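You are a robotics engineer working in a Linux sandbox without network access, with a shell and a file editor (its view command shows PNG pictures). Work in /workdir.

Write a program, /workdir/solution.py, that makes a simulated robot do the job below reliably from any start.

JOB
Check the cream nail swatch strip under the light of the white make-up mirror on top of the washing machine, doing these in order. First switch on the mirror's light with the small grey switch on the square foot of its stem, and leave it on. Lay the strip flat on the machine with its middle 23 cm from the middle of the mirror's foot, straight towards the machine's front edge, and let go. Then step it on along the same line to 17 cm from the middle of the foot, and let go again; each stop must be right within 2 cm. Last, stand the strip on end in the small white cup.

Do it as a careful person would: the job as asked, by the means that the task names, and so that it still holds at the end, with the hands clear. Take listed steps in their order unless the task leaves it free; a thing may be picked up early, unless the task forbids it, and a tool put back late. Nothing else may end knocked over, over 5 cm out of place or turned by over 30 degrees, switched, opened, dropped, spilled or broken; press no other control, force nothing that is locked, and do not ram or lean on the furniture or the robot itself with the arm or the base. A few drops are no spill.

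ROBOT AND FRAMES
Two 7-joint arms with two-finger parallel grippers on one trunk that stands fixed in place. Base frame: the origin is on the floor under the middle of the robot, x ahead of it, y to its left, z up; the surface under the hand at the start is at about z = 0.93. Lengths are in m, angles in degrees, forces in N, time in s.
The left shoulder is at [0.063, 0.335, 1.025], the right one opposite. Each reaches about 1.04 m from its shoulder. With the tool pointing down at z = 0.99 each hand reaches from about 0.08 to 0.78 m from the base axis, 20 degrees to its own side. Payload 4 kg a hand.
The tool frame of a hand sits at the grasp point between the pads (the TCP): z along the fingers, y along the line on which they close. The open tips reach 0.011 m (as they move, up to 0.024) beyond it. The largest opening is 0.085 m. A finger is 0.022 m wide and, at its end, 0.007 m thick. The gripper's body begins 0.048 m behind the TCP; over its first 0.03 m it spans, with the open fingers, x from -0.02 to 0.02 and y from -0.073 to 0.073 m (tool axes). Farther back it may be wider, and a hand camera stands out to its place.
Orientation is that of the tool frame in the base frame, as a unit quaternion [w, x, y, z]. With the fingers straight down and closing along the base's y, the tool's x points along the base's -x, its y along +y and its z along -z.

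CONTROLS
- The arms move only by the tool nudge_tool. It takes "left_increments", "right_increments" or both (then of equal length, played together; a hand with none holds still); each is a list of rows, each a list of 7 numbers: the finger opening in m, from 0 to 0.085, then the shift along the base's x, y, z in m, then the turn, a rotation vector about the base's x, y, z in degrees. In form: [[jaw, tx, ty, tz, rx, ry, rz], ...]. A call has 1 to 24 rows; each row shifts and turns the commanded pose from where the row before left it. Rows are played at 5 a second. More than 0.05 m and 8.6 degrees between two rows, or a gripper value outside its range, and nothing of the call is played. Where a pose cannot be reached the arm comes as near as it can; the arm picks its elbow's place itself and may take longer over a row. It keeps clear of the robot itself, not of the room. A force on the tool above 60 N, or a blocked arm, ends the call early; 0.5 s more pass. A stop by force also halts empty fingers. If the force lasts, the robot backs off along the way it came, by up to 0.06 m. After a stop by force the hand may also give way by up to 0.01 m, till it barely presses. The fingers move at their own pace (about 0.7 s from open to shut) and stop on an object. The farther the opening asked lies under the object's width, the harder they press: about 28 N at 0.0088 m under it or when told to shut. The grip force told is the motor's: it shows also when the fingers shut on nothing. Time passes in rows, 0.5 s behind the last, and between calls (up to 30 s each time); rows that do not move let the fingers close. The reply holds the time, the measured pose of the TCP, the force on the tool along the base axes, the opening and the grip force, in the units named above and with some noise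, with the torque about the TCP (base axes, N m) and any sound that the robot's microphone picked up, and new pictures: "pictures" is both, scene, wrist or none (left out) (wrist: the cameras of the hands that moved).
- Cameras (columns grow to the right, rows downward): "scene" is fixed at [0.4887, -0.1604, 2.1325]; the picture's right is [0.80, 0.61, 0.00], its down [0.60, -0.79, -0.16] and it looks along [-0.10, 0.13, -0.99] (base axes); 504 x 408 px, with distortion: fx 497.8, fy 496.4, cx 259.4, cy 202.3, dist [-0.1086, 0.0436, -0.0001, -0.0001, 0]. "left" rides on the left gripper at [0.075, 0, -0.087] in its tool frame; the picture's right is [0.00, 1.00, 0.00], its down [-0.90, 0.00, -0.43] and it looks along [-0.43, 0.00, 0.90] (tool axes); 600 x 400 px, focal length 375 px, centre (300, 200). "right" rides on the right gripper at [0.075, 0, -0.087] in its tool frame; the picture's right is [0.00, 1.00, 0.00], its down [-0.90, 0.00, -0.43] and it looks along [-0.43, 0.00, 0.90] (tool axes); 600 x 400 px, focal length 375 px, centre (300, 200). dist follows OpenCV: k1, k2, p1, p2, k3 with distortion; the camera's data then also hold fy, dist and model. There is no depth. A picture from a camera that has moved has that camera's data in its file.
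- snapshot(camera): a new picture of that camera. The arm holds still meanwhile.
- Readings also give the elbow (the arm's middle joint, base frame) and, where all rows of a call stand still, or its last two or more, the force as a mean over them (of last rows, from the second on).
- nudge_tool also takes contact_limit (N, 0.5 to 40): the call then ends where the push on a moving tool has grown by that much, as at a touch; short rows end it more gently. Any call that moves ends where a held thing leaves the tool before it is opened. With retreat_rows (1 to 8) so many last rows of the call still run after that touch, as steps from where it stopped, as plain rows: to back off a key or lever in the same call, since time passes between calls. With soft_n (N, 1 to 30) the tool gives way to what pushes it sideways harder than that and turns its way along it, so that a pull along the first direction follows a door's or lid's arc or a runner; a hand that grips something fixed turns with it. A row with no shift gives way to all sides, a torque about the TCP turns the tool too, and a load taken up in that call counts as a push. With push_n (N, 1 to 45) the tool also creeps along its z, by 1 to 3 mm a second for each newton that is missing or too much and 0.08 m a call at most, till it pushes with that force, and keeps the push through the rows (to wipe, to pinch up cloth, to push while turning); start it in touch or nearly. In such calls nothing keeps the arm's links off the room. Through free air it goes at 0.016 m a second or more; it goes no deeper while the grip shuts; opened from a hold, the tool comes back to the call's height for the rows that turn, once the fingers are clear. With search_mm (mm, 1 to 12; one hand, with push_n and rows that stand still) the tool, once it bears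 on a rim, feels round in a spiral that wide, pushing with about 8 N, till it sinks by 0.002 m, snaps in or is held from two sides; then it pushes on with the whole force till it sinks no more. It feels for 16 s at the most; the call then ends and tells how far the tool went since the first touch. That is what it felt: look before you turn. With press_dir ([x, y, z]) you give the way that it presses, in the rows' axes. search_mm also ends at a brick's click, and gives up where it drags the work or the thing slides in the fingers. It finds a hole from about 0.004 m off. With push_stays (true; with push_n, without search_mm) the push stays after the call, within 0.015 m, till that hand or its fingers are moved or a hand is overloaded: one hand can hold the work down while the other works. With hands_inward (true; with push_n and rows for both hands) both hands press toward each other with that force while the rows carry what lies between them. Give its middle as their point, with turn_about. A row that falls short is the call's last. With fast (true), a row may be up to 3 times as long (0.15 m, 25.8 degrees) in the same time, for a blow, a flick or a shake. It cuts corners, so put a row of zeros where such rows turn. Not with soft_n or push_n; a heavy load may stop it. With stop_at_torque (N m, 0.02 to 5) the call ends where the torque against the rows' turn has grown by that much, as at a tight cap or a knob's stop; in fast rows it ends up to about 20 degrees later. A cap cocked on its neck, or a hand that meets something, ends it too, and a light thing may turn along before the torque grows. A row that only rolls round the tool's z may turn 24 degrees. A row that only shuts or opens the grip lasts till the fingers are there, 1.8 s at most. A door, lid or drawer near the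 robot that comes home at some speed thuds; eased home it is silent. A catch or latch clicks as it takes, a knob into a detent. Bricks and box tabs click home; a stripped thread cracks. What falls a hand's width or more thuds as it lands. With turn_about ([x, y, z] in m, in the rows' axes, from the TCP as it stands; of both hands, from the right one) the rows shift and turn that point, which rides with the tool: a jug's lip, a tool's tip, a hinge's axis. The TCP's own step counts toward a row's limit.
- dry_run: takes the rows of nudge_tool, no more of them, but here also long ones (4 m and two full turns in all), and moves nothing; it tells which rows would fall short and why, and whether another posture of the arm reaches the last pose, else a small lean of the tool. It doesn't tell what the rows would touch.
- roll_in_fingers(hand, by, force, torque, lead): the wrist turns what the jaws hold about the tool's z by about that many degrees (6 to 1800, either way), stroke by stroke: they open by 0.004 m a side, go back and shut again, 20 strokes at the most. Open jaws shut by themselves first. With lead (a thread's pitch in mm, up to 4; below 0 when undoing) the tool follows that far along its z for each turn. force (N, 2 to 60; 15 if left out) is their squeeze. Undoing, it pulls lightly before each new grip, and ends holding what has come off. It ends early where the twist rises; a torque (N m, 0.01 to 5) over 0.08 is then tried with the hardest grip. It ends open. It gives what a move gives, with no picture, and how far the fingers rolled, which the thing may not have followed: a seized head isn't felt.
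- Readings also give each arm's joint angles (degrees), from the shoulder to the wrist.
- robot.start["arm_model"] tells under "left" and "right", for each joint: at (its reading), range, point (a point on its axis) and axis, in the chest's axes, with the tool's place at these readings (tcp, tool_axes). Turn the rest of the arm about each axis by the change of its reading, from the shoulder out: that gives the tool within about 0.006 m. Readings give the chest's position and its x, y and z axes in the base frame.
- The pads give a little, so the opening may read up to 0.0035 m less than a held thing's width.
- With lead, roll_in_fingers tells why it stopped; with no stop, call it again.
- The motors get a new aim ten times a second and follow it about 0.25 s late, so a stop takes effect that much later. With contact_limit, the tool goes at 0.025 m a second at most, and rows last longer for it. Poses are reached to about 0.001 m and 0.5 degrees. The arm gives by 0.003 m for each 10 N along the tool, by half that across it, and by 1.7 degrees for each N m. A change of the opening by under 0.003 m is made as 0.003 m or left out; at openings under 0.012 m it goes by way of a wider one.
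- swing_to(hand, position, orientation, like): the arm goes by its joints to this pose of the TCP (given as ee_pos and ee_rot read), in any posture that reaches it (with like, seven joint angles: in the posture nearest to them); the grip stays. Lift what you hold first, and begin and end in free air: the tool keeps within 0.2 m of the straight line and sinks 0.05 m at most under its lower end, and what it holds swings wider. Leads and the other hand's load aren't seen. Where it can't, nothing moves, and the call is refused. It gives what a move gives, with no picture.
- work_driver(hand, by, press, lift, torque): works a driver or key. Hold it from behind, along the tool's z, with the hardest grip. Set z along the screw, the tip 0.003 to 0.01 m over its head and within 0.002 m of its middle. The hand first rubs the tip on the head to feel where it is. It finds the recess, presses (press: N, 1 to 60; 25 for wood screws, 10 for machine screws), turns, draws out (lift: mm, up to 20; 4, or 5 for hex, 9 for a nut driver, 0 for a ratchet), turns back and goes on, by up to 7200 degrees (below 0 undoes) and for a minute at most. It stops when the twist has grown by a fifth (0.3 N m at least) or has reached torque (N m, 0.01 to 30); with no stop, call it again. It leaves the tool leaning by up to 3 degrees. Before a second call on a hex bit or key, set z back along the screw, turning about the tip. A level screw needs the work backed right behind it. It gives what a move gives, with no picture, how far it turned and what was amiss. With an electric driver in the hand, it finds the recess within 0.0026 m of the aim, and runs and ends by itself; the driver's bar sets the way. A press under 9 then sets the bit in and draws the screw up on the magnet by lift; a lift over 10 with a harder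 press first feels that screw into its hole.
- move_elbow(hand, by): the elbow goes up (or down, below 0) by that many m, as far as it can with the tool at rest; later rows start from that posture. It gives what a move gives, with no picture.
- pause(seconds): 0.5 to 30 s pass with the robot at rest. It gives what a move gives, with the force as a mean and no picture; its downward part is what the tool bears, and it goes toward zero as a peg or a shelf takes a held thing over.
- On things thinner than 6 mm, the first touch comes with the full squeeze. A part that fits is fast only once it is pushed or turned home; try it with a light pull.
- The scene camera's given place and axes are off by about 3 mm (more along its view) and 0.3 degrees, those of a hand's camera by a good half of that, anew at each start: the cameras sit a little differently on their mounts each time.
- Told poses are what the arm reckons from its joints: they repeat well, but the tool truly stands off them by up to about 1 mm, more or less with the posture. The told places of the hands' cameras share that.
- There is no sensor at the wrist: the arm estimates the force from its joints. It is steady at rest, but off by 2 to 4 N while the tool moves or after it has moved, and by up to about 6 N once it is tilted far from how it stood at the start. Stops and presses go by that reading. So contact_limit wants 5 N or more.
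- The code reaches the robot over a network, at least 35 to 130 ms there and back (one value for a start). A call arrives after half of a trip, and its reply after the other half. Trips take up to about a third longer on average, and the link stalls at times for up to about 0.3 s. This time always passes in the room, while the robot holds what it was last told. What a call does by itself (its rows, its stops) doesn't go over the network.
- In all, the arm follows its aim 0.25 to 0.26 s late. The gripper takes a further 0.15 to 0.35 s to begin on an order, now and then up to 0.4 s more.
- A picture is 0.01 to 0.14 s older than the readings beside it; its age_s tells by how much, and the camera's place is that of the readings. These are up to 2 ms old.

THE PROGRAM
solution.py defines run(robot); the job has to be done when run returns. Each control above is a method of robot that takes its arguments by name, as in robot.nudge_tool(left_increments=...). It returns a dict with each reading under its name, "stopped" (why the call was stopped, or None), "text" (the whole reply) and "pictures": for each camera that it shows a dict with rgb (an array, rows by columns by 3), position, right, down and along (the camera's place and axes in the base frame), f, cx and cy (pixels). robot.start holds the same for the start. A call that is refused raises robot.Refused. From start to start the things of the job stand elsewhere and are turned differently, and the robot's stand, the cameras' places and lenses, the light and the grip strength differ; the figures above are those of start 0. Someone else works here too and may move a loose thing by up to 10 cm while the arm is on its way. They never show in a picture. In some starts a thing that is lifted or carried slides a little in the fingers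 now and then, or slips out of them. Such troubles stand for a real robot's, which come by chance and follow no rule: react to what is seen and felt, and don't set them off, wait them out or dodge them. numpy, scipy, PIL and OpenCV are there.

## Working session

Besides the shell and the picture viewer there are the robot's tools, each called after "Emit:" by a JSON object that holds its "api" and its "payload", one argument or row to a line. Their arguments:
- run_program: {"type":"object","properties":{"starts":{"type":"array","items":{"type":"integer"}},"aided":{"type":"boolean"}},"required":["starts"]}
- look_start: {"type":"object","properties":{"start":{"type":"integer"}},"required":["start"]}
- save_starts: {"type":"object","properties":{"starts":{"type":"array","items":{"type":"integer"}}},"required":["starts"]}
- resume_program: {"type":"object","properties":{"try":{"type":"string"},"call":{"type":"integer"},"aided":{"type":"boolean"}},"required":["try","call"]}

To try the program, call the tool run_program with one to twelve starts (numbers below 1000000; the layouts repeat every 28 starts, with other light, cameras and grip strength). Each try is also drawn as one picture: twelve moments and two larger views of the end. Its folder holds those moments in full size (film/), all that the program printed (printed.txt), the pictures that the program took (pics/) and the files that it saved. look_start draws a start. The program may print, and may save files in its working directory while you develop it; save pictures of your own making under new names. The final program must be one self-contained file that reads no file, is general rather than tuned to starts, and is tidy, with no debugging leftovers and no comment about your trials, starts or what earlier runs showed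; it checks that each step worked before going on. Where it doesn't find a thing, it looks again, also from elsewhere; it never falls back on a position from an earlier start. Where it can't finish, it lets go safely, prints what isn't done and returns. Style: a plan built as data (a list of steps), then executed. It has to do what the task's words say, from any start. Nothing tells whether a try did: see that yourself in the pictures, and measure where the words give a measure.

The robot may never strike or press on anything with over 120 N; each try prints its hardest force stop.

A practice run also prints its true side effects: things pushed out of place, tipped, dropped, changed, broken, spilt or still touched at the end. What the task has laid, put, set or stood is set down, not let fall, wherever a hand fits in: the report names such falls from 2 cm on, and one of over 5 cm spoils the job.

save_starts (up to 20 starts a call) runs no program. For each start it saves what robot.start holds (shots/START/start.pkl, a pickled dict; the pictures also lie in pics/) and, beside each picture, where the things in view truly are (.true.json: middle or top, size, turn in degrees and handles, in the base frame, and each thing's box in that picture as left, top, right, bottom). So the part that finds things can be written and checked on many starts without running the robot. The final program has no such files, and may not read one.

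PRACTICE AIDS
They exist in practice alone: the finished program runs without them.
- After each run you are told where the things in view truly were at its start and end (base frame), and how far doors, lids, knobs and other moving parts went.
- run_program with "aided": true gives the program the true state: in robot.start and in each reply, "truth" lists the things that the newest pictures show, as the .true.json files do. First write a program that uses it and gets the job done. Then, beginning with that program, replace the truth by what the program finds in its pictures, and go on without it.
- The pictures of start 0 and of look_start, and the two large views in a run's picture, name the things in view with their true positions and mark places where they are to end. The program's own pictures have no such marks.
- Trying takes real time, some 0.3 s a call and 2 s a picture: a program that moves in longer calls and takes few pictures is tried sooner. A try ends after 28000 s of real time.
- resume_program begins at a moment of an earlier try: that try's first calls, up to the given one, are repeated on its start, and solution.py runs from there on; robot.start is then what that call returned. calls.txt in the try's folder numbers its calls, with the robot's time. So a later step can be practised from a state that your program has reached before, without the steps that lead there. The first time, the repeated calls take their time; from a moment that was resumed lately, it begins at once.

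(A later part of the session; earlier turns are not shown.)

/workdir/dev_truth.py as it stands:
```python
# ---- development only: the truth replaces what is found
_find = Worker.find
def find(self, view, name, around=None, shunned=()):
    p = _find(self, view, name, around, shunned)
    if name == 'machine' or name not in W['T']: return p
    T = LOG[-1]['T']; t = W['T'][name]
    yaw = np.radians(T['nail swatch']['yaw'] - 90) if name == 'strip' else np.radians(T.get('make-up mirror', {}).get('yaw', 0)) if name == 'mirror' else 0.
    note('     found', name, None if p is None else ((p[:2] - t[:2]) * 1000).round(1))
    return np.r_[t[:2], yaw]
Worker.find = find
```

```bash
cd /workdir; md5sum solution.py final_v5.py; ls; wc -l src/*; cat mk.sh; cat ed.py
```

```text
017989f2777224e55b386b964ce48b22  solution.py
017989f2777224e55b386b964ce48b22  final_v5.py
A.pkl
D.pkl
L.py
brief.py
c1.png
c2.png
cand_cup.pkl
cand_mirror.pkl
cand_strip.pkl
crop.py
dev.py
dev_look.py
dev_replay.py
dev_slip.py
dev_stand.py
dev_truth.py
drops.py
e1.py
e10.py
e11.py
e12.py
e13.py
e14.pkl
e14.py
e15.py
e16.py
e17.py
e18.py
e19.py
e2.py
e20.pkl
e20.py
e21.py
e22.py
e3.py
e30.py
e31.out
e31.pkl
e31.py
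e32.py
e33.py
e34.py
e35.py
e36.py
e37.py
e38.py
e39.pkl
e39.py
e4.py
e40.py
e41.py
e42.py
e43.py
e44.pkl
e44.py
e45.py
e46.py
e47.py
e48.py
e49.py
e5.py
e50.pkl
e50.py
e51.py
e6.py
e7.py
e8.py
e9.py
ed.py
ed_a.py
ed_b.py
ed_c.py
ed_d.py
final_v2.py
final_v3.py
final_v4.py
final_v5.py
geo.py
hd.py
incup.pkl
kin.py
lib.py
libA.py
libB.py
libC.py
libD.py
libE.py
lib_old.py
m.py
m1.png
m2.png
mk.sh
mont.py
moves.py
mv.py
o1.txt
o2.txt
p1.py
p2.py
p3.py
p4.pkl
p4.py
p5.py
p6.py
p7.py
p8.py
p9.py
p9_0.out
p9_0.pkl
pics
q1.py
q2.py
q3.py
q4.out
q4.pkl
q4.py
q5.py
r_cup.png
r_mirror.png
r_strip.png
runs
s1.py
s10.py
s11.py
s12.py
s12a.pkl
s13.py
s14.py
s15.py
s2.py
s3.py
s4.py
s5.py
s6.py
s7.py
s8.py
s9.py
shots
solution.py
src
src_v1
src_v2
src_v3
src_v4
src_v5
start0
stops.py
t1.py
t2.py
t3.py
t4.py
t5.py
t6.py
tab.py
tab2.py
tr.py
truestops.py
v1.py
v2.py
v3.py
  113 src/1_base.py
  341 src/2_see.py
   77 src/3_arm.py
  270 src/4_plan.py
  502 src/5_job.py
 1303 total
#!/bin/sh
cd /workdir; cat src/*.py > lib.py
if [ "$1" = final ]; then cp lib.py solution.py; elif [ "$1" = truth ]; then cat lib.py dev.py dev_truth.py > solution.py; else cat lib.py dev.py > solution.py; fi
python -c "import solution"; wc -l lib.py
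def edit(path, *pairs):
    s=open(path).read()
    for a,b in pairs:
        assert s.count(a)==1,(path,a)
        s=s.replace(a,b)
    open(path,'w').write(s)
```

```bash
cd /workdir; cat src/1_base.py src/2_see.py
```

```text
"""Check a nail swatch strip under a make-up mirror's light, then stand it in a cup.

The job is the list of steps in PLAN. Things are found by fitting outlines of
their shapes to the pictures, and a move is first tried on a model of the arm
and of what stands around it. Lengths are in m and angles in radians.

A place is (x, y, yaw) on the machine's top. A stance is a tool pose given as
(x, y, z, azimuth, lean, roll): the fingers lean from straight down towards the
azimuth, and with no roll the hand's camera is on that side, too.
"""
import contextlib
import copy
import itertools
from collections import namedtuple

import cv2
import numpy as np
from scipy import fft, ndimage
from scipy.spatial.transform import Rotation

HANDS = ("left", "right")
UP = np.array([0.0, 0.0, 1.0])
TOP = 0.93                                  # height of the machine's top
STRIP = np.array([0.100, 0.030, 0.014])     # length, width, thickness
CUP_HEIGHT, CUP_RADIUS, CUP_FLOOR = 0.075, 0.030, 0.008
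# In the mirror's frame: origin under the foot, y towards the stem.
FOOT_MIDDLE = np.array([0.0, -0.004, 0.0])
ROCKER_ON_END = np.array([0.037, -0.023, 0.032])
HEAD_CENTRE = np.array([0.0, 0.025, 0.200])
WIDE, AROUND_STRIP, SHUT = 0.085, 0.046, 0.0    # finger openings
LIFT = 0.03                                 # how high the strip is carried
POSE_SCALE = np.array([1, 1, 1, 0.3, 0.3, 0.3])     # weighs shifts against turns


class Setback(Exception):
    """Something didn't go as planned; the step may be tried again."""


# ---------------------------------------------------------------- geometry

def frame(position=(0, 0, 0), axes=np.eye(3)):
    """Rigid transform(s) as 4 x 4 matrices."""
    position, axes = np.asarray(position, float), np.asarray(axes, float)
    shape = np.broadcast_shapes(position.shape[:-1], axes.shape[:-2])
    pose = np.zeros(shape + (4, 4))
    pose[..., :3, :3], pose[..., :3, 3], pose[..., 3, 3] = axes, position, 1
    return pose


def columns(*values):
    return np.stack(np.broadcast_arrays(*values), -1).astype(float)


def grid(*axes):
    return np.array(list(itertools.product(*axes)), float)


def turn(order, *angles):
    """Rotation matrices from intrinsic Euler angles."""
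    angles = columns(*angles)
    matrices = Rotation.from_euler(order, angles.reshape(-1, len(order))).as_matrix()
    return matrices.reshape(angles.shape[:-1] + (3, 3))


def standing(place):
    """The frame(s) of place(s) on the machine's top."""
    x, y, yaw = np.moveaxis(np.asarray(place, float), -1, 0)
    return frame(columns(x, y, TOP), turn("Z", yaw))


def tool_pose(stance):
    azimuth, lean, roll = np.moveaxis(stance[..., 3:], -1, 0)
    return frame(stance[..., :3], turn("ZYZ", azimuth, np.pi - lean, np.pi + roll))


def stance_near(pose, stance):
    """Of the stances that give a pose, the one nearest to a given stance."""
    fingers = pose[:3, 2]
    azimuth = stance[3] + wrapped(np.arctan2(fingers[1], fingers[0]) - stance[3], np.pi)
    lean = np.arctan2(fingers[:2] @ heading(azimuth), -fingers[2])
    rest = turn("ZY", azimuth, np.pi - lean).T @ pose[:3, :3]
    roll = stance[5] + wrapped(np.arctan2(-rest[1, 0], -rest[0, 0]) - stance[5])
    return np.r_[pose[:3, 3], azimuth, lean, roll]


def carried(pose, points):
    """Points (m, 3) given in a frame or in n frames, in the base frame."""
    return points @ np.swapaxes(pose[..., :3, :3], -1, -2) + pose[..., None, :3, 3]


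def difference(start, goal):
    """Shifts and rotation vectors (n, 6) that lead from n poses to n others."""
    spin = goal[:, :3, :3] @ np.swapaxes(start[:, :3, :3], 1, 2)
    return np.c_[goal[:, :3, 3] - start[:, :3, 3], Rotation.from_matrix(spin).as_rotvec()]


def distances(pose, poses):
    """How far a pose is off each of n others, turns included."""
    return np.linalg.norm(difference(pose[None], poses) * POSE_SCALE, axis=1)


def heading(yaw):
    return columns(np.cos(yaw), np.sin(yaw))


def wrapped(angle, period=2 * np.pi):
    return (angle + period / 2) % period - period / 2


def apart(a, b):
    return float(np.hypot(a[0] - b[0], a[1] - b[1]))


# -------------------------------------------------------------- perception

class View:
    """A picture as log brightness, yellowness and redness, with its camera."""

    def __init__(self, picture):
        self.camera = picture
        self.eye = np.asarray(picture["position"], float)
        self.axes = np.array([picture[k] for k in ("right", "down", "along")], float)
        rgb = cv2.GaussianBlur(np.asarray(picture["rgb"], np.float32), (0, 0), 0.7)
        red, green, blue = np.moveaxis(np.log(rgb + 6), -1, 0)
        self.light = (red + green + blue) / 3
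        self.yellow = (red + green) / 2 - blue
        self.red = red - green
        self.coloured = np.clip((254 - rgb.max(-1)) / 8, 0, 1)      # 0 where glare washes it out
        self.clear = np.ones(self.light.shape, np.float32)

    def project(self, points):
        camera = self.camera
        x, y, depth = np.moveaxis((points - self.eye) @ self.axes.T, -1, 0)
        ahead = np.maximum(depth, 1e-3)
        x, y = x / ahead, y / ahead
        if "dist" in camera:
            k1, k2, p1, p2, k3 = camera["dist"]
            r = np.minimum(x * x + y * y, 1.0)
            gain = 1 + r * (k1 + r * (k2 + r * k3))
            x, y = (x * gain + 2 * p1 * x * y + p2 * (r + 2 * x * x),
                    y * gain + 2 * p2 * x * y + p1 * (r + 2 * y * y))
        return (camera["cx"] + camera["f"] * x - 0.5,
                camera["cy"] + camera.get("fy", camera["f"]) * y - 0.5, depth)

    def sample(self, points, *layers):
        """The layers' values at the points, then whether the points can be seen."""
        u, v = (np.float32(np.clip(a, -9, 9999)).reshape(-1, a.shape[-1])
                for a in self.project(points)[:2])
        values = [cv2.remap(layer, u, v, cv2.INTER_LINEAR, borderMode=cv2.BORDER_REPLICATE)
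                  for layer in layers]
        values.append(cv2.remap(self.clear, u, v, cv2.INTER_LINEAR) > 0.99)
        return [a.reshape(points.shape[:-1]) for a in values]

    def colour(self, pose, points):
        """Median light, yellowness and redness at a frame's points in sight, or NaN."""
        *layers, seen = self.sample(carried(pose, points), self.light, self.yellow, self.red)
        if seen.sum() < 5:
            return np.full(3, np.nan)
        return np.array([np.median(layer[seen]) for layer in layers])

    def hide_spheres(self, centres, radii):
        for u, v, depth, radius in zip(*self.project(centres), radii):
            if depth > radius + 0.01 and abs(u) + abs(v) < 3000:
                size = self.camera["f"] * radius / depth
                cv2.circle(self.clear, (round(u), round(v)), int(size + 1), 0, -1)

    def hide_hull(self, points):
        u, v, depth = self.project(points)
        corners = np.clip(np.c_[u, v][depth > 0.01], -5000, 5000)
        if len(corners) > 2:
            cv2.fillConvexPoly(self.clear, cv2.convexHull(np.int32(corners)), 0)

    def without(self, points):
        """A copy in which the hull of these points is hidden."""
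        view = copy.copy(self)
        view.clear = self.clear.copy()
        view.hide_hull(points)
        return view


# When an edge shows: always, to a camera on its darker side, or to one that looks past it.
ALWAYS, NEAR_SIDE, GRAZED = range(3)


def outline(corners, height, weight=1.0, tint=0.0, closed=True, shows=ALWAYS, spacing=0.004):
    """Points along a level path that has its lighter side on the left.

    A row holds a point, the way to the lighter side, a weight, when the point
    shows, and how much yellow counts as light.
    """
    corners = np.array(corners, float)
    rows = []
    for a, b in zip(corners, np.roll(corners, -1, 0) if closed else corners[1:]):
        length = np.linalg.norm(b - a)
        count = max(1, round(length / spacing))
        along = (b - a) / length
        rows += [[*(a + (b - a) * (k + 0.5) / count), height, -along[1], along[0], 0,
                  weight * length / count, shows, tint] for k in range(count)]
    return np.array(rows)


def uprights(half_x, half_y, height, weight, tint, count=20):
    """Outline rows along the upright edges of a block."""
    x, y, z = grid((-1, 1), (-1, 1), height * (np.arange(count) + 0.5) / count).T
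    return columns(x * half_x, y * half_y, z, -0.7 * x, -0.71 * y, 0,
                   weight * height / count, GRAZED, tint)


def rectangle(x0, x1, y0, y1):
    return [(x0, y0), (x1, y0), (x1, y1), (x0, y1)]


def square(place, reach):
    """The bounds (x0, x1, y0, y1) round a place."""
    return np.repeat(place[:2], 2) + reach * np.array([-1, 1, -1, 1])


def circle(radius, count=32):
    return radius * heading(np.arange(count) * 2 * np.pi / count)


def ring(radius, height):
    return columns(*circle(radius).T, height)


def patch(x0, x1, y0, y1, height):
    return grid(np.linspace(x0, x1, 7), np.linspace(y0, y1, 5), [height])


def head_rim(radius, y):
    """A circle round the mirror head's middle, in the mirror's frame."""
    x, z = circle(radius, 48).T
    return HEAD_CENTRE + columns(x, y, z)


HEAD = np.vstack([head_rim(0.097, -0.012), head_rim(0.097, 0.012)])
LID = patch(-0.05, -0.01, -0.05, -0.025, 0.027)     # of the battery box in the mirror's foot


def looks_cream(view, pose):
    """The strip's face is yellower than its label, or a little yellower than the top."""
    face = view.colour(pose, patch(-0.005, 0.042, -0.008, 0.008, STRIP[2]))
    label = view.colour(pose, patch(-0.04, -0.02, -0.008, 0.008, STRIP[2]))
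    beside = grid(np.linspace(-0.005, 0.042, 7), (-0.038, -0.03, 0.03, 0.038), [0])
    light, yellow, _ = face - view.colour(pose, beside)
    return 0.06 < face[1] - label[1] < 0.25 or (0.025 < yellow < 0.09 and abs(light) < 0.25)


def looks_cream_on_side(view, pose):
    """The strip's upturned side is a little yellower than the top."""
    side = view.colour(pose, patch(-0.04, 0.04, -0.002, 0.002, STRIP[1]))
    beside = view.colour(pose, grid(np.linspace(-0.04, 0.04, 7), (-0.045, -0.038, 0.038, 0.045), [0]))
    return 0.005 < side[1] - beside[1] < 0.12


def looks_cream_on_end(view, pose):
    """The strip's upper end is as light as the top at least, and no part is much yellower."""
    around = view.colour(pose, ring(0.03, 0))
    end = view.colour(pose, patch(-0.003, 0.003, -0.01, 0.01, STRIP[0])) - around
    stem = view.colour(pose, columns(0, 0, np.linspace(0.005, 0.055, 11))) - around
    return end[0] > -0.05 and -0.03 < end[1] < 0.08 and -0.05 < stem[1] < 0.14


def looks_like_mirror(view, pose):
    """The rocker is a grey spot on the white foot."""
    rocker = view.colour(pose, ring(0.004, 0.029) + (0.037, -0.034, 0))
    around = view.colour(pose, ring(0.021, 0.022) + (0.037, -0.034, 0))
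    lid = view.colour(pose, LID)
    return 0.15 < around[0] - rocker[0] and 0.22 < lid[0] - rocker[0] < 1.3 and lid[1] < 0.35


def looks_like_cup(view, pose):
    """A grey inside within a light rim."""
    inside, rim = (view.colour(pose, ring(radius, CUP_HEIGHT)) for radius in (0.016, 0.029))
    return 0.08 < rim[0] - inside[0] < 1.6 and rim[0] > 4.3 and inside[2] < 0.15


def looks_red(view, pose):
    return view.colour(pose, ring(0.008, 0.018))[2] > 0.4


def looks_white(view, pose):
    return view.colour(pose, patch(0.03, 0.3, -0.28, 0.28, 0))[1] < 0.35


# edges: outline rows; yaws: the turns to try; cell: how finely to search; least: the
# lowest fits believed, of the whole outline and of its weakest side; test: a colour
# check, which isn't needed where the weakest side fits better than sure; screen: corners
# of a part of the thing that may hide its outline; wary: how much better the outline has
# to fit for the share of it that is hidden; tries: how many likely places are followed up.
Shape = namedtuple("Shape", "edges yaws cell least test sure screen wary tries",
                   defaults=(1.0, None, 0.0, 10))

STRIP_EDGES = np.vstack([
    outline(rectangle(-0.049, 0.049, -0.015, 0.015), 0.012, tint=3),
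    outline(rectangle(-0.049, 0.049, -0.015, 0.015), 0.0, 0.5, tint=3, shows=NEAR_SIDE)])
LABEL_EDGES = outline(rectangle(-0.0445, -0.0145, -0.012, 0.012), 0.015, 0.8, tint=-3)

SHAPES = {
    "machine": Shape(outline([(0.4, 0.325), (0, 0.325), (0, -0.325), (0.4, -0.325)], 0.0,
                             closed=False, spacing=0.01),
                     np.radians(np.arange(-30, 31, 1.5)), 0.005, (0.4, 0.1), looks_white),
    "mirror": Shape(np.vstack([
        outline(rectangle(0.030, 0.046, -0.048, -0.020)[::-1], 0.029, 2.5),
        outline([(-0.062, -0.057), (-0.040, -0.057), (-0.040, -0.065), (-0.020, -0.065),
                 (-0.020, -0.057), (0.001, -0.057), (0.001, -0.013), (-0.062, -0.013)], 0.027),
        outline([(0.005, -0.057), (0.069, -0.057), (0.069, -0.011), (0.005, -0.011)], 0.019, 0.6,
                closed=False),
        outline(rectangle(-0.070, 0.069, -0.007, 0.056), 0.019, 0.6),
    ]), np.radians(np.arange(-180, 180, 5)), 0.002, (0.44, 0.0), looks_like_mirror, 0.58, HEAD, 0.33),
    "pot": Shape(outline(circle(0.022)[::-1], 0.018), np.zeros(1), 0.002, (0.4, 0.0), looks_red),
    "cup": Shape(outline(circle(0.0266)[::-1], CUP_HEIGHT), np.zeros(1), 0.002,
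                 (0.67, 0.35), looks_like_cup),
    "strip": Shape(np.vstack([STRIP_EDGES, LABEL_EDGES]), np.radians(np.arange(-180, 180, 5)), 0.002,
                   (0.46, -0.15), looks_cream, 0.45, wary=0.2),
}
# How a strip that has fallen may come to rest.
STRIP_FACE_DOWN = Shape(STRIP_EDGES, np.radians(np.arange(-90, 90, 5)), 0.002,
                        (0.64, 0.2), test=None, sure=0.2, wary=0.4)
STRIP_ON_SIDE = Shape(outline(rectangle(-0.0485, 0.0485, -0.006, 0.006), 0.0295, tint=3),
                      np.radians(np.arange(-90, 90, 5)), 0.002,
                      (0.56, 0.38), looks_cream_on_side, wary=0.4)
STRIP_ON_END = Shape(np.vstack([
    outline(rectangle(-0.0055, 0.0055, -0.014, 0.014), 0.098, tint=6),
    outline(rectangle(-0.0055, 0.0055, -0.014, 0.014), 0.0015, tint=15, shows=NEAR_SIDE),
    uprights(0.0045, 0.014, STRIP[0], 0.35, tint=15),
]), np.radians(np.arange(-90, 90, 15)), 0.002, (0.5, 0.1), looks_cream_on_end, wary=0.3, tries=40)

Sighting = namedtuple("Sighting", "shape place fit weakest seen")


def edge_scores(view, edges, poses, reach):
    """For each pose and outline point: how well it lies on an edge (to 1), its weight,
    and whether it is in sight."""
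    points = carried(poses, edges[:, :3])
    across = edges[:, 3:6] @ np.swapaxes(poses[:, :3, :3], 1, 2)
    both_sides = np.array([points + reach * across, points - reach * across])
    light, yellow, coloured, seen = view.sample(both_sides, view.light, view.yellow, view.coloured)
    sight = points - view.eye
    facing = (sight * across).sum(-1)
    near_side = facing > 0.1 * np.linalg.norm(sight, axis=-1)
    grazed = np.abs(facing) < 0.7 * np.linalg.norm(sight[..., :2], axis=-1)
    weight = edges[:, 6] * np.choose(edges[:, 7].astype(int), (True, near_side, grazed))
    tint = edges[:, 8] * np.subtract(*yellow)
    # A washed-out colour may speak for an edge, but not against it.
    step = np.subtract(*light) + np.maximum(tint, tint * coloured.min(0))
    return step / (0.06 + np.abs(step)), weight / weight.sum(1, keepdims=True), seen.all(0)


def settle(view, shape, guess):
    """Climb from a guessed place to the one where the outline fits best."""
    guess = np.array(guess, float)
    if shape.screen is not None:
        view = view.without(carried(standing(guess), shape.screen))
    pixel = np.linalg.norm(standing(guess)[:3, 3] - view.eye) / view.camera["f"]
    spin = shape.cell / np.abs(shape.edges[:, :2]).max() if len(shape.yaws) > 1 else 0
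    moves = grid(*[(0, -s, s) if s else (0,) for s in (shape.cell, shape.cell, spin)])
    for scale in (1.0, 0.5, 0.25, 0.1):
        reach = max(1.3 * pixel, shape.cell * scale, 0.001)
        for _ in range(8):
            nearby = guess + scale * moves
            score, weight, seen = edge_scores(view, shape.edges, standing(nearby), reach)
            fit = (score * weight * seen).sum(1) / np.maximum((weight * seen).sum(1), 0.6)
            best = np.argmax(fit)
            guess = nearby[best]
            if best == 0:
                break
    score, weight, seen = score[best], weight[best], seen[best]
    side = np.rint(np.arctan2(shape.edges[:, 4], shape.edges[:, 3]) * 2 / np.pi) % 4
    sides = [np.average(score[seen], weights=(weight * (side == k))[seen]) for k in range(4)
             if weight[seen & (side == k)].sum() > 0.4 * weight[side == k].sum()]
    return Sighting(shape, guess, fit[best], min(sides, default=0.0), weight[seen].sum())


def gradient(layer):
    """A layer's slopes along its two axes, as complex numbers."""
    return ndimage.gaussian_filter(layer, 1.1, (1, 0)) + 1j * ndimage.gaussian_filter(layer, 1.1, (0, 1))


def likely_places(view, shape, bounds):
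    """Places within (x0, x1, y0, y1) where the outline correlates best with the picture."""
    edges = shape.edges[shape.edges[:, 7] == ALWAYS]
    border = np.hypot(edges[:, 0], edges[:, 1]).max() + 0.01
    xs, ys = (np.arange(low - border, high + border, shape.cell) for low, high in bounds.reshape(2, 2))
    level = columns(xs[:, None], ys, TOP + np.median(edges[:, 2]))
    light, yellow, coloured, seen = view.sample(level, view.light, view.yellow, view.coloured)
    light, yellow = gradient(light), gradient(yellow) * ndimage.minimum_filter(coloured, 3)
    size = [fft.next_fast_len(n) for n in light.shape]
    fits = np.zeros((len(shape.yaws),) + light.shape, np.float32)
    for tint in np.unique(edges[:, 8]):
        slope = light + tint * yellow
        slope *= ndimage.binary_erosion(seen, iterations=2) / (0.015 + np.abs(slope))
        spectrum = fft.fft2(slope.astype(np.complex64), size)
        x, y, _, across_x, across_y, _, weight = edges[edges[:, 8] == tint, :7].T
        for fit, spin in zip(fits, np.exp(1j * shape.yaws)):
            spots = np.round((x + 1j * y) * spin / shape.cell)
            kernel = np.zeros(size, np.complex64)
            np.add.at(kernel, (spots.real.astype(int), spots.imag.astype(int)),
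                      (across_x + 1j * across_y) * spin * weight)
            fit += fft.ifft2(spectrum * fft.fft2(kernel).conj()).real[:len(xs), :len(ys)]
    fits *= ((xs >= bounds[0]) & (xs <= bounds[1]))[:, None] & (ys >= bounds[2]) & (ys <= bounds[3])
    peaks = np.argwhere((fits == ndimage.maximum_filter(fits, 9, mode="wrap")) & (fits > 0))
    peaks = peaks[np.argsort(-fits[tuple(peaks.T)])[:shape.tries]]
    return [(xs[i], ys[j], shape.yaws[k]) for k, i, j in peaks]


def believable(view, sighting):
    shape, place, fit, weakest, seen = sighting
    return (seen > 0.5 and fit > shape.least[0] + shape.wary * (1 - seen) and weakest > shape.least[1]
            and (weakest > shape.sure or shape.test(view, standing(place))))


def sightings(view, shape, bounds, guesses=()):
    """The believable sightings of a shape within bounds, guessed places being tried as well."""
    found = [settle(view, shape, place) for place in [*likely_places(view, shape, bounds), *guesses]]
    inside = [s for s in found if ((bounds[::2] < s.place[:2]) & (s.place[:2] < bounds[1::2])).all()]
    return [s for s in inside if believable(view, s)]


def merit(sighting):
    """Ranks sightings. Part of a lying strip can pass for one on end, which has to fit far better."""
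    return 2 * sighting.fit + sighting.weakest + sighting.seen - 0.7 * (sighting.shape is STRIP_ON_END)


def ring_glow(view, mirror):
    """How much lighter than the foot the ring on the head's face is; NaN if it isn't in sight."""
    pose = standing(mirror)
    lights = [view.colour(pose, head_rim(radius, -0.008))[0] for radius in (0.075, 0.079, 0.083)]
    return np.max(lights) - view.colour(pose, LID)[0]


def stands_in_cup(view, cup):
    """Whether the strip's end shows over the cup's opening, as light as the rim."""
    height = CUP_FLOOR + STRIP[0]
    cup = settle(view, SHAPES["cup"], cup)
    rim = view.colour(standing(cup.place), ring(0.029, CUP_HEIGHT))

    def is_cream(view, pose):
        light, yellow, _ = view.colour(pose, patch(-0.01, 0.01, -0.003, 0.003, height)) - rim
        return light > -0.15 and -0.07 < yellow < 0.2

    end = Shape(outline(rectangle(-0.015, 0.015, -0.007, 0.007), height, tint=3),
                np.radians(np.arange(-90, 90, 15)), 0.002, (0.66, 0.45), is_cream, wary=0.5)
    return cup.fit > 0.4 and bool(sightings(view, end, square(cup.place, 0.026)))


# Corners of what hides other things from a camera. By the machine that is the wall
# cabinet and its pair of knobs.
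HULLS = {"machine": [grid((0.39, 0.7), np.linspace(-1, 1, 21), (0.52, 0.67)),
                     grid((0.34, 0.39), (0.075, 0.175), (0.59, 0.61))],
         "strip": [grid((-0.053, 0.053), (-0.017, 0.017), (-0.003, 0.017))],
         "mirror": [HEAD, grid((-0.066, 0.066), (-0.055, 0.053), (0.0, 0.026))]}
```

```bash
cd /workdir; cat src/3_arm.py src/4_plan.py
```

```text
# ---------------------------------------------------------- the arm's model

def tip_reach(opening):
    """How far the finger tips stand beyond the TCP; they swing on links."""
    return np.sqrt(0.0571 ** 2 - (opening / 2 - 0.005) ** 2) - 0.032


def hand_spheres(opening):
    """Spheres (x, y, z, radius) in the tool frame that cover fingers, hand and wrist."""
    tip, half = tip_reach(opening), opening / 2
    knuckle = np.array([0, 0.056 + 0.14 * half, -0.06 - 0.55 * half, 0.013])
    side = [(x, half + 0.0035, tip - back, 0.004)
            for x in (-0.0075, 0, 0.0075) for back in np.linspace(0.0035, 0.035, 5)]
    side += [(x, half + 0.007, tip - back, 0.007)
             for x in (-0.004, 0.004) for back in (0.014, 0.024, 0.034)]
    side += [(x, half + 0.011, tip - 0.046, 0.011) for x in (-0.008, 0.008)]
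    side += list(np.linspace((0, half + 0.024, tip - 0.048, 0.013), knuckle, 4))
    side += [(0, half + 0.006, tip - 0.06, 0.02), (0, 0.014, -0.072, 0.024)]
    side += [(-0.047, 0.01, z, 0.017) for z in (-0.084, -0.108)] + [(0.055, 0.03, -0.158, 0.024)]
    middle = [(0, 0, z, 0.042) for z in np.arange(-0.11, -0.3, -0.03)]
    middle += [(0.08, 0, -0.097, 0.022), (0.056, 0, -0.115, 0.014), (0.06, 0, -0.158, 0.024)]
    return np.vstack([side, np.multiply(side, (1, -1, 1, 1)), middle])


STRIP_SPHERES = grid(np.linspace(-0.045, 0.045, 7), (-0.01, 0.01), [0.006], [0.006])
# The frame of a strip that lies on its side, in that of its place.
ON_SIDE = frame((0, STRIP[2] / 2, STRIP[1] / 2), turn("X", np.pi / 2))


class Arm:
    """One arm's kinematics. Its methods take n postures (n, 7) at once."""

    def __init__(self, start, hand):
        model = start["arm_model"][hand]
        chest = frame(start["chest position"], np.transpose(start["chest axes"]))
        self.rest = np.radians(model["at"])
        self.limits = np.radians(model["range"])
        self.points = carried(chest, np.array(model["point"]))
        self.axes = np.array(model["axis"]) @ chest[:3, :3].T
        self.axes /= np.linalg.norm(self.axes, axis=1, keepdims=True)
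        tool_axes = Rotation.from_matrix(np.transpose(model["tool_axes"])).as_matrix()
        self.tool = chest @ frame(model["tcp"], tool_axes)

    def forward(self, postures):
        """The tool's poses, then a point on and the direction of each joint's axis."""
        axes, origin, points, directions = np.eye(3), np.zeros((len(postures), 3)), [], []
        for point, axis, angle in zip(self.points, self.axes, (postures - self.rest).T):
            cross, angle = np.cross(np.eye(3), axis), angle[:, None, None]
            points.append(axes @ point + origin)
            axes = axes @ (np.eye(3) + np.sin(angle) * cross + (1 - np.cos(angle)) * (cross @ cross))
            directions.append(axes @ axis)
            origin = points[-1] - axes @ point
        return frame(origin, axes) @ self.tool, np.stack(points, 1), np.stack(directions, 1)

    def follow(self, postures, goals):
        """The postures that reach nearby poses with the least motion, and what they miss by."""
        for _ in range(3):
            tools, points, axes = self.forward(postures)
            miss = POSE_SCALE * difference(tools, goals)
            effect = POSE_SCALE * np.dstack([np.cross(axes, tools[:, None, :3, 3] - points), axes])
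            damped = np.swapaxes(effect, 1, 2) @ effect + 1e-4 * np.eye(6)
            postures = postures + (effect @ np.linalg.solve(damped, miss[..., None]))[..., 0]
        return postures, np.linalg.norm(miss, axis=1)

    def spheres(self, postures, opening, held=None):
        """Centres (n, m, 3) and radii (m) of spheres on the arm and on a strip held so."""
        tools, points, _ = self.forward(postures)
        hand = hand_spheres(opening)
        centres = [carried(tools, hand[:, :3])]
        centres += [np.linspace(points[:, a], points[:, a + 2], 7, axis=1)[:, 1:] for a in (1, 3)]
        radii = [hand[:, 3], np.full(12, 0.06)]
        if held is not None:
            centres.append(carried(tools @ held, STRIP_SPHERES[:, :3]))
            radii.append(STRIP_SPHERES[:, 3])
        return np.concatenate(centres, 1), np.concatenate(radii)


# ---------------------------------------------------------------- planning

# A box in a thing's frame whose upright edges may be rounded, and the gaps to it
# that a move needs and that it would like.
Solid = namedtuple("Solid", "pose half rounding need wish")


def block(x0, x1, y0, y1, z0, z1, need, wish):
    low, high = np.array([x0, y0, z0]), np.array([x1, y1, z1])
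    return Solid(frame((low + high) / 2), (high - low) / 2, 0.0, need, wish)


def drum(pose, radius, half_height, need, wish):
    return Solid(pose, np.array([radius, radius, half_height]), radius, need, wish)


# The machine's frame has its origin at the middle of the top's front edge, x to the back.
SOLIDS = {
    "machine": [block(-0.04, 0.7, -1.0, 0.33, -1.0, -0.002, 0.0, 0.001),
                block(0.33, 0.7, -1.0, 1.0, 0.52, 1.2, 0.015, 0.05),      # wall cabinet
                block(0.64, 0.8, -1.0, 1.0, 0.0, 0.6, 0.0, 0.03),         # wall
                block(-1.0, 0.7, 0.68, 1.0, -1.0, 1.2, 0.01, 0.06)],      # heater and side wall
    "mirror": [block(-0.069, 0.069, -0.058, 0.056, 0.0, 0.027, 0.001, 0.006),
               block(-0.040, -0.020, -0.066, -0.05, 0.0, 0.027, 0.001, 0.006),
               drum(frame((0, 0.025, 0.07)), 0.008, 0.05, 0.005, 0.02),
               drum(frame(HEAD_CENTRE, turn("X", np.pi / 2)), 0.107, 0.012, 0.008, 0.04)],
    "cup": [drum(frame(UP * CUP_HEIGHT / 2), CUP_RADIUS, CUP_HEIGHT / 2, 0.005, 0.03)],
    "pot": [drum(frame(UP * 0.009), 0.022, 0.009, 0.002, 0.015)],
}
POLE = drum(frame((-0.03, 0, 1.3)), 0.05, 0.5, 0.03, 0.08)

# A stretch of a route: where it ends, the fingers' opening, the frame of a held strip
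# in the tool's, whether it may bend, and the thing that it is meant to enter.
Leg = namedtuple("Leg", "goal opening held bends enters", defaults=(None, False, None))
BENDS = np.array([(0, 0, 0), (-0.05, 0, 0), (0, 0.05, 0), (0, -0.05, 0), (0, 0, 0.06), (0, 0, 0.12),
                  (-0.1, 0, 0.05), (-0.2, 0, 0.05), (0, 0.12, 0.03), (0, -0.12, 0.03)])


def solids_at(places):
    """The (name, solid) pairs of the things whose places are known, in the base frame."""
    return [(name, solid._replace(pose=standing(places[name]) @ solid.pose))
            for name in SOLIDS if name in places for solid in SOLIDS[name]]


def gaps(solid, centres, radii):
    """The gap between a solid and the nearest of each row of spheres."""
    local = (centres - np.float32(solid.pose[:3, 3])) @ np.float32(solid.pose[:3, :3])
    beyond = np.abs(local) - np.float32(solid.half - [solid.rounding, solid.rounding, 0])
    x, y, z = np.moveaxis(np.maximum(beyond, 0), -1, 0)
    side = np.maximum(np.sqrt(x * x + y * y) - np.float32(solid.rounding), 0)
    return (np.sqrt(side * side + z * z) - np.float32(radii)).min(-1)


def crowding(gap, need, wish):
    """A cost that is 0 from the gap wished for on, and endless under the one needed."""
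    return np.where(gap < need, np.inf, np.maximum((wish - gap) / (wish - need), 0) ** 2)


def path(start, goal, bend, shift, spin):
    """Stances from start to goal in steps of that size at most, bulging by bend."""
    change = np.abs(goal - start)
    count = max(np.max(np.linalg.norm(change[..., :3], axis=-1)
                       + 4 * np.linalg.norm(bend, axis=-1)) / shift,
                np.max(np.hypot(change[..., 3] + change[..., 5], change[..., 4])) / spin)
    share = np.linspace(0, 1, int(count) + 2).reshape((-1,) + (1,) * np.ndim(goal))
    stances = start + share * (goal - start)
    stances[..., :3] += 4 * share * (1 - share) * bend
    return stances


def try_leg(arm, solids, postures, starts, leg):
    """For n ways to go a leg: the costs, the postures at the end and the best bends."""
    bends = BENDS if leg.bends else BENDS[:1]
    ways = np.repeat(np.arange(len(postures)), len(bends))
    bends = np.tile(bends, (len(postures), 1))
    held = None if leg.held is None else leg.held[ways]
    solids = [solid for name, solid in solids if name != leg.enters]
    posture, cost = postures[ways], 2 * np.linalg.norm(bends, axis=1)
    spaces, slacks = [], []
    for pose in tool_pose(path(starts[ways], leg.goal[ways], bends, 0.05, 0.2)):
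        previous, (posture, miss) = posture, arm.follow(posture, pose)
        stride = np.abs(posture - previous).max(1)
        cost += np.where(miss < 0.003, 0.1 * stride + 5 * np.maximum(stride - 0.25, 0), np.inf)
        centres, radii = arm.spheres(posture, leg.opening, held)
        centres = np.float32(centres)
        spaces.append([gaps(solid, centres, radii) for solid in solids])
        slacks.append(np.minimum(posture - arm.limits[:, 0], arm.limits[:, 1] - posture).min(1))
    # A leg that begins in a tight spot may leave it.
    for solid, gap in zip(solids, np.moveaxis(spaces, 1, 0)):
        cost += crowding(gap[1:].min(0), np.minimum(solid.need, gap[0] - 0.001), solid.wish)
    cost += crowding(np.min(slacks[1:], 0), np.minimum(0.06, slacks[0] - 0.01), 0.4)
    best = np.arange(0, len(ways), len(ways) // len(postures))
    best = best + cost.reshape(len(postures), -1).argmin(1)
    return cost[best], posture[best], bends[best]


def try_route(arm, solids, posture, stance, legs, costs):
    """Add to the costs of n options what their legs cost from this posture and stance."""
    costs = costs.copy()
    postures, stances = np.tile(posture, (len(costs), 1)), np.tile(stance, (len(costs), 1))
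    for leg in legs:
        live = np.flatnonzero(np.isfinite(costs))
        if not len(live):
            break
        # Options that have been alike so far are tried once.
        _, unlike, copies = np.unique(np.c_[postures, leg.goal][live].round(5), axis=0,
                                      return_index=True, return_inverse=True)
        tried = live[unlike]
        part = leg._replace(goal=leg.goal[tried], held=None if leg.held is None else leg.held[tried])
        cost, ends, _ = try_leg(arm, solids, postures[tried], stances[tried], part)
        costs[live] += cost[copies.ravel()]
        postures[live], stances = ends[copies.ravel()], leg.goal
    return costs


def tips_at(point, azimuth, lean, opening):
    """The stance(s) with the lowest edge of the finger tips at a point."""
    stance = columns(*np.moveaxis(point, -1, 0), azimuth, lean, 0)
    edge = columns(-0.011 * np.sign(lean), 0, tip_reach(opening))
    stance[..., :3] -= (tool_pose(stance)[..., :3, :3] @ edge[..., None])[..., 0]
    return stance


def moved(stance, up=0.0, back=0.0, aside=0.0):
    """The stance(s) raised, drawn back along the fingers and shifted along their closing line."""
    axes = tool_pose(stance)[..., :3, :3]
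    stance = stance.copy()
    stance[..., :3] += up * UP + (axes @ columns(0, aside, -back)[..., None])[..., 0]
    return stance


def hover(stance):
    """From where the hand's camera sees the place of a stance well."""
    return moved(stance, up=0.04, back=0.075)


def pinch(place, azimuth, lean, along, aside):
    """The stances that pinch a strip lying at a place, that far off its middle,
    and the pinched strip's frame in the tool's."""
    azimuth = azimuth + wrapped(place[2], np.pi)
    spot = place[:2] + along[:, None] * heading(azimuth)
    stance = tips_at(columns(*spot.T, TOP + 0.0015), azimuth, lean, STRIP[1])
    held = np.linalg.inv(tool_pose(stance)) @ standing(columns(*place[:2], azimuth))
    return moved(stance, aside=aside), held


def roomy_places(places, count=5):
    """Places for the strip that lie clear of the other things and not far off, the best first."""
    others = [places[name] for name in ("mirror", "cup", "pot") if name in places]

    def room(spot):
        return min(0.18, *(apart(spot, other) for other in others)) - 0.1 * apart(spot, places["strip"])

    spots = grid((0.12, 0.19, 0.26), np.linspace(-0.2, 0.2, 5), [0])
    spots = sorted(carried(standing(places["machine"]), spots), key=room, reverse=True)
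    return [np.r_[spot[:2], places["machine"][2]] for spot in spots[:count]]


def way_out(places):
    """The short shift that takes the strip best clear of other things and of the top's edges."""
    shifts = ring(0.04, 0)
    ends = standing(places["strip"] + shifts)
    centres, radii = carried(ends, STRIP_SPHERES[:, :3]), STRIP_SPHERES[:, 3]
    x, y = (np.linalg.inv(standing(places["machine"])) @ ends)[:, :2, 3].T
    room = [gaps(solid, centres, radii) for name, solid in solids_at(places) if name != "machine"]
    room = np.min([*room, x - 0.02, 0.3 - np.abs(y)], 0)
    remote = np.linalg.norm(ends[:, :2, 3] - roomy_places(places)[0][:2], axis=1)
    return shifts[np.argmax(np.minimum(room, 0.08) - 0.3 * remote)]


def upright_in(cup, held, azimuth, roll):
    """The stances at which a held strip stands on the cup's floor."""
    lean = np.pi / 2 - np.arctan2(held[..., 2, 0], held[..., 0, 0])
    stance = columns(cup[0], cup[1], TOP + CUP_FLOOR, azimuth, lean, roll)
    lower_end = carried(tool_pose(stance) @ held, STRIP[None] * [0.5, 0, 0.5])[:, 0]
    stance[:, :3] += stance[:, :3] - lower_end
    return stance


# A route turns the known places and n options into legs. Its first leg ends where
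# the hand's camera sees the thing to be worked on.

def press_route(places, options):
    azimuth, lean = options.T
    spot = carried(standing(places["mirror"]), ROCKER_ON_END[None])[0]
    touch = tips_at(spot, azimuth, lean, SHUT)
    return [Leg(hover(touch), WIDE, bends=True), Leg(moved(touch, 0.008), SHUT), Leg(touch, SHUT)]


def drag_route(places, options):
    azimuth, lean = options.T
    touch = tips_at(np.r_[places["strip"][:2], TOP + STRIP[2]], azimuth, lean, SHUT)
    end = touch + np.r_[way_out(places), 0, 0, 0]
    return [Leg(hover(touch), WIDE, bends=True), Leg(moved(touch, LIFT), SHUT), Leg(touch, SHUT),
            Leg(end, SHUT), Leg(moved(end, LIFT), SHUT), Leg(hover(end), WIDE)]


def taking(take, held, opening):
    """The legs that take the strip at a stance and lift it."""
    return [Leg(hover(take), WIDE, bends=True), Leg(moved(take, LIFT), opening),
            Leg(take, opening), Leg(moved(take, LIFT), STRIP[1], held)]


def pick_route(places, options):
    return taking(*pinch(places["strip"], *options.T[:4]), AROUND_STRIP)


def roomy_pick_route(places, options):
    return taking(*pinch(places["strip"], *options.T[:4]), AROUND_STRIP + 0.008)


def lay_route(places, options):
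    _, lean, along, _, azimuth = options.T
    put, held = pinch(places["stop"], azimuth, lean, along, 0.0)
    return pick_route(places, options) + [
        Leg(moved(put, LIFT), STRIP[1], held, bends=True), Leg(put, AROUND_STRIP),
        Leg(moved(put, LIFT), AROUND_STRIP), Leg(hover(put), WIDE)]


def insert_route(places, options, held):
    azimuth, roll, aside = options.T[-3:]
    held = np.broadcast_to(held, (len(options), 4, 4))
    behind = places["cup"][:2] - 0.06 * heading(azimuth)
    watch = columns(*behind.T, TOP + CUP_HEIGHT + 0.115, azimuth, np.radians(42), roll)
    put = upright_in(places["cup"], held, azimuth, roll)
    return [Leg(moved(watch, aside=aside), STRIP[1], held, bends=True),
            Leg(moved(put, CUP_HEIGHT + 0.008), STRIP[1], held),
            Leg(put, AROUND_STRIP, enters="cup"), Leg(hover(put), WIDE, enters="cup")]


def cup_route(places, options):
    pick = pick_route(places, options)
    return pick + insert_route(places, options, pick[-1].held)


def on_end_route(places, options):
    """The cup route for a strip that stands on end; that is looked at more from above."""
    lying, held = pinch(places["strip"], *options.T[:4])
    take = moved(upright_in(places["strip"], held, lying[:, 3], options[:, -2]), -CUP_FLOOR)
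    watch, *pick = taking(take, held, AROUND_STRIP)
    steeper = take - np.radians([0, 0, 0, 0, 25, 0])
    return [watch._replace(goal=hover(steeper)), *pick, *insert_route(places, options, held)]


def options_of(*choices):
    """All combinations of (value, cost) choices, as rows of values and their summed costs."""
    values = grid(*[[value for value, _ in choice] for choice in choices])
    return values, grid(*[[cost for _, cost in choice] for choice in choices]).sum(1)


def angles(degrees, best=0.0, cost=0.0):
    """Choices of an angle that cost so much for each degree off the best one."""
    return [(np.radians(value), cost * abs(value - best)) for value in degrees]


HALF_TURNS = angles((0, -180, 180), 0, 0.001)
OFF_CENTRE = [(0, 0), (-0.004, 0.6), (0.004, 0.6)]      # makes room for one of the fingers
PICK_CHOICES = (HALF_TURNS, angles((-15, 0, 15, 30, 45), 22, 0.003),
                [(0, 0), (-0.02, 0.2), (0.02, 0.2), (-0.035, 0.8), (0.035, 0.8)])
INSERT_CHOICES = (angles(range(-120, 121, 20)), angles((-180, 180)), [(-0.06, 0), (0.06, 0)])
PRESS_OPTIONS = options_of(angles(range(-150, 151, 15), 45, 0.002),
                           angles((20, 30, 40, 50, 60), 35, 0.005))
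DRAG_OPTIONS = options_of(angles(range(-150, 151, 30), 0, 0.002), angles((15, 30, 45, 60), 15, 0.01))
PICK_OPTIONS = options_of(*PICK_CHOICES, [(0, 0)])
LAY_OPTIONS = options_of(*PICK_CHOICES, OFF_CENTRE, HALF_TURNS + angles((-90, -45, 45, 90), 0, 0.04))
CUP_OPTIONS = options_of(HALF_TURNS, angles((30, 40, 48), 48, 0.04), [(-0.039, 0)], [(0, 0)],
                         *INSERT_CHOICES)
INSERT_OPTIONS = options_of(*INSERT_CHOICES)
```

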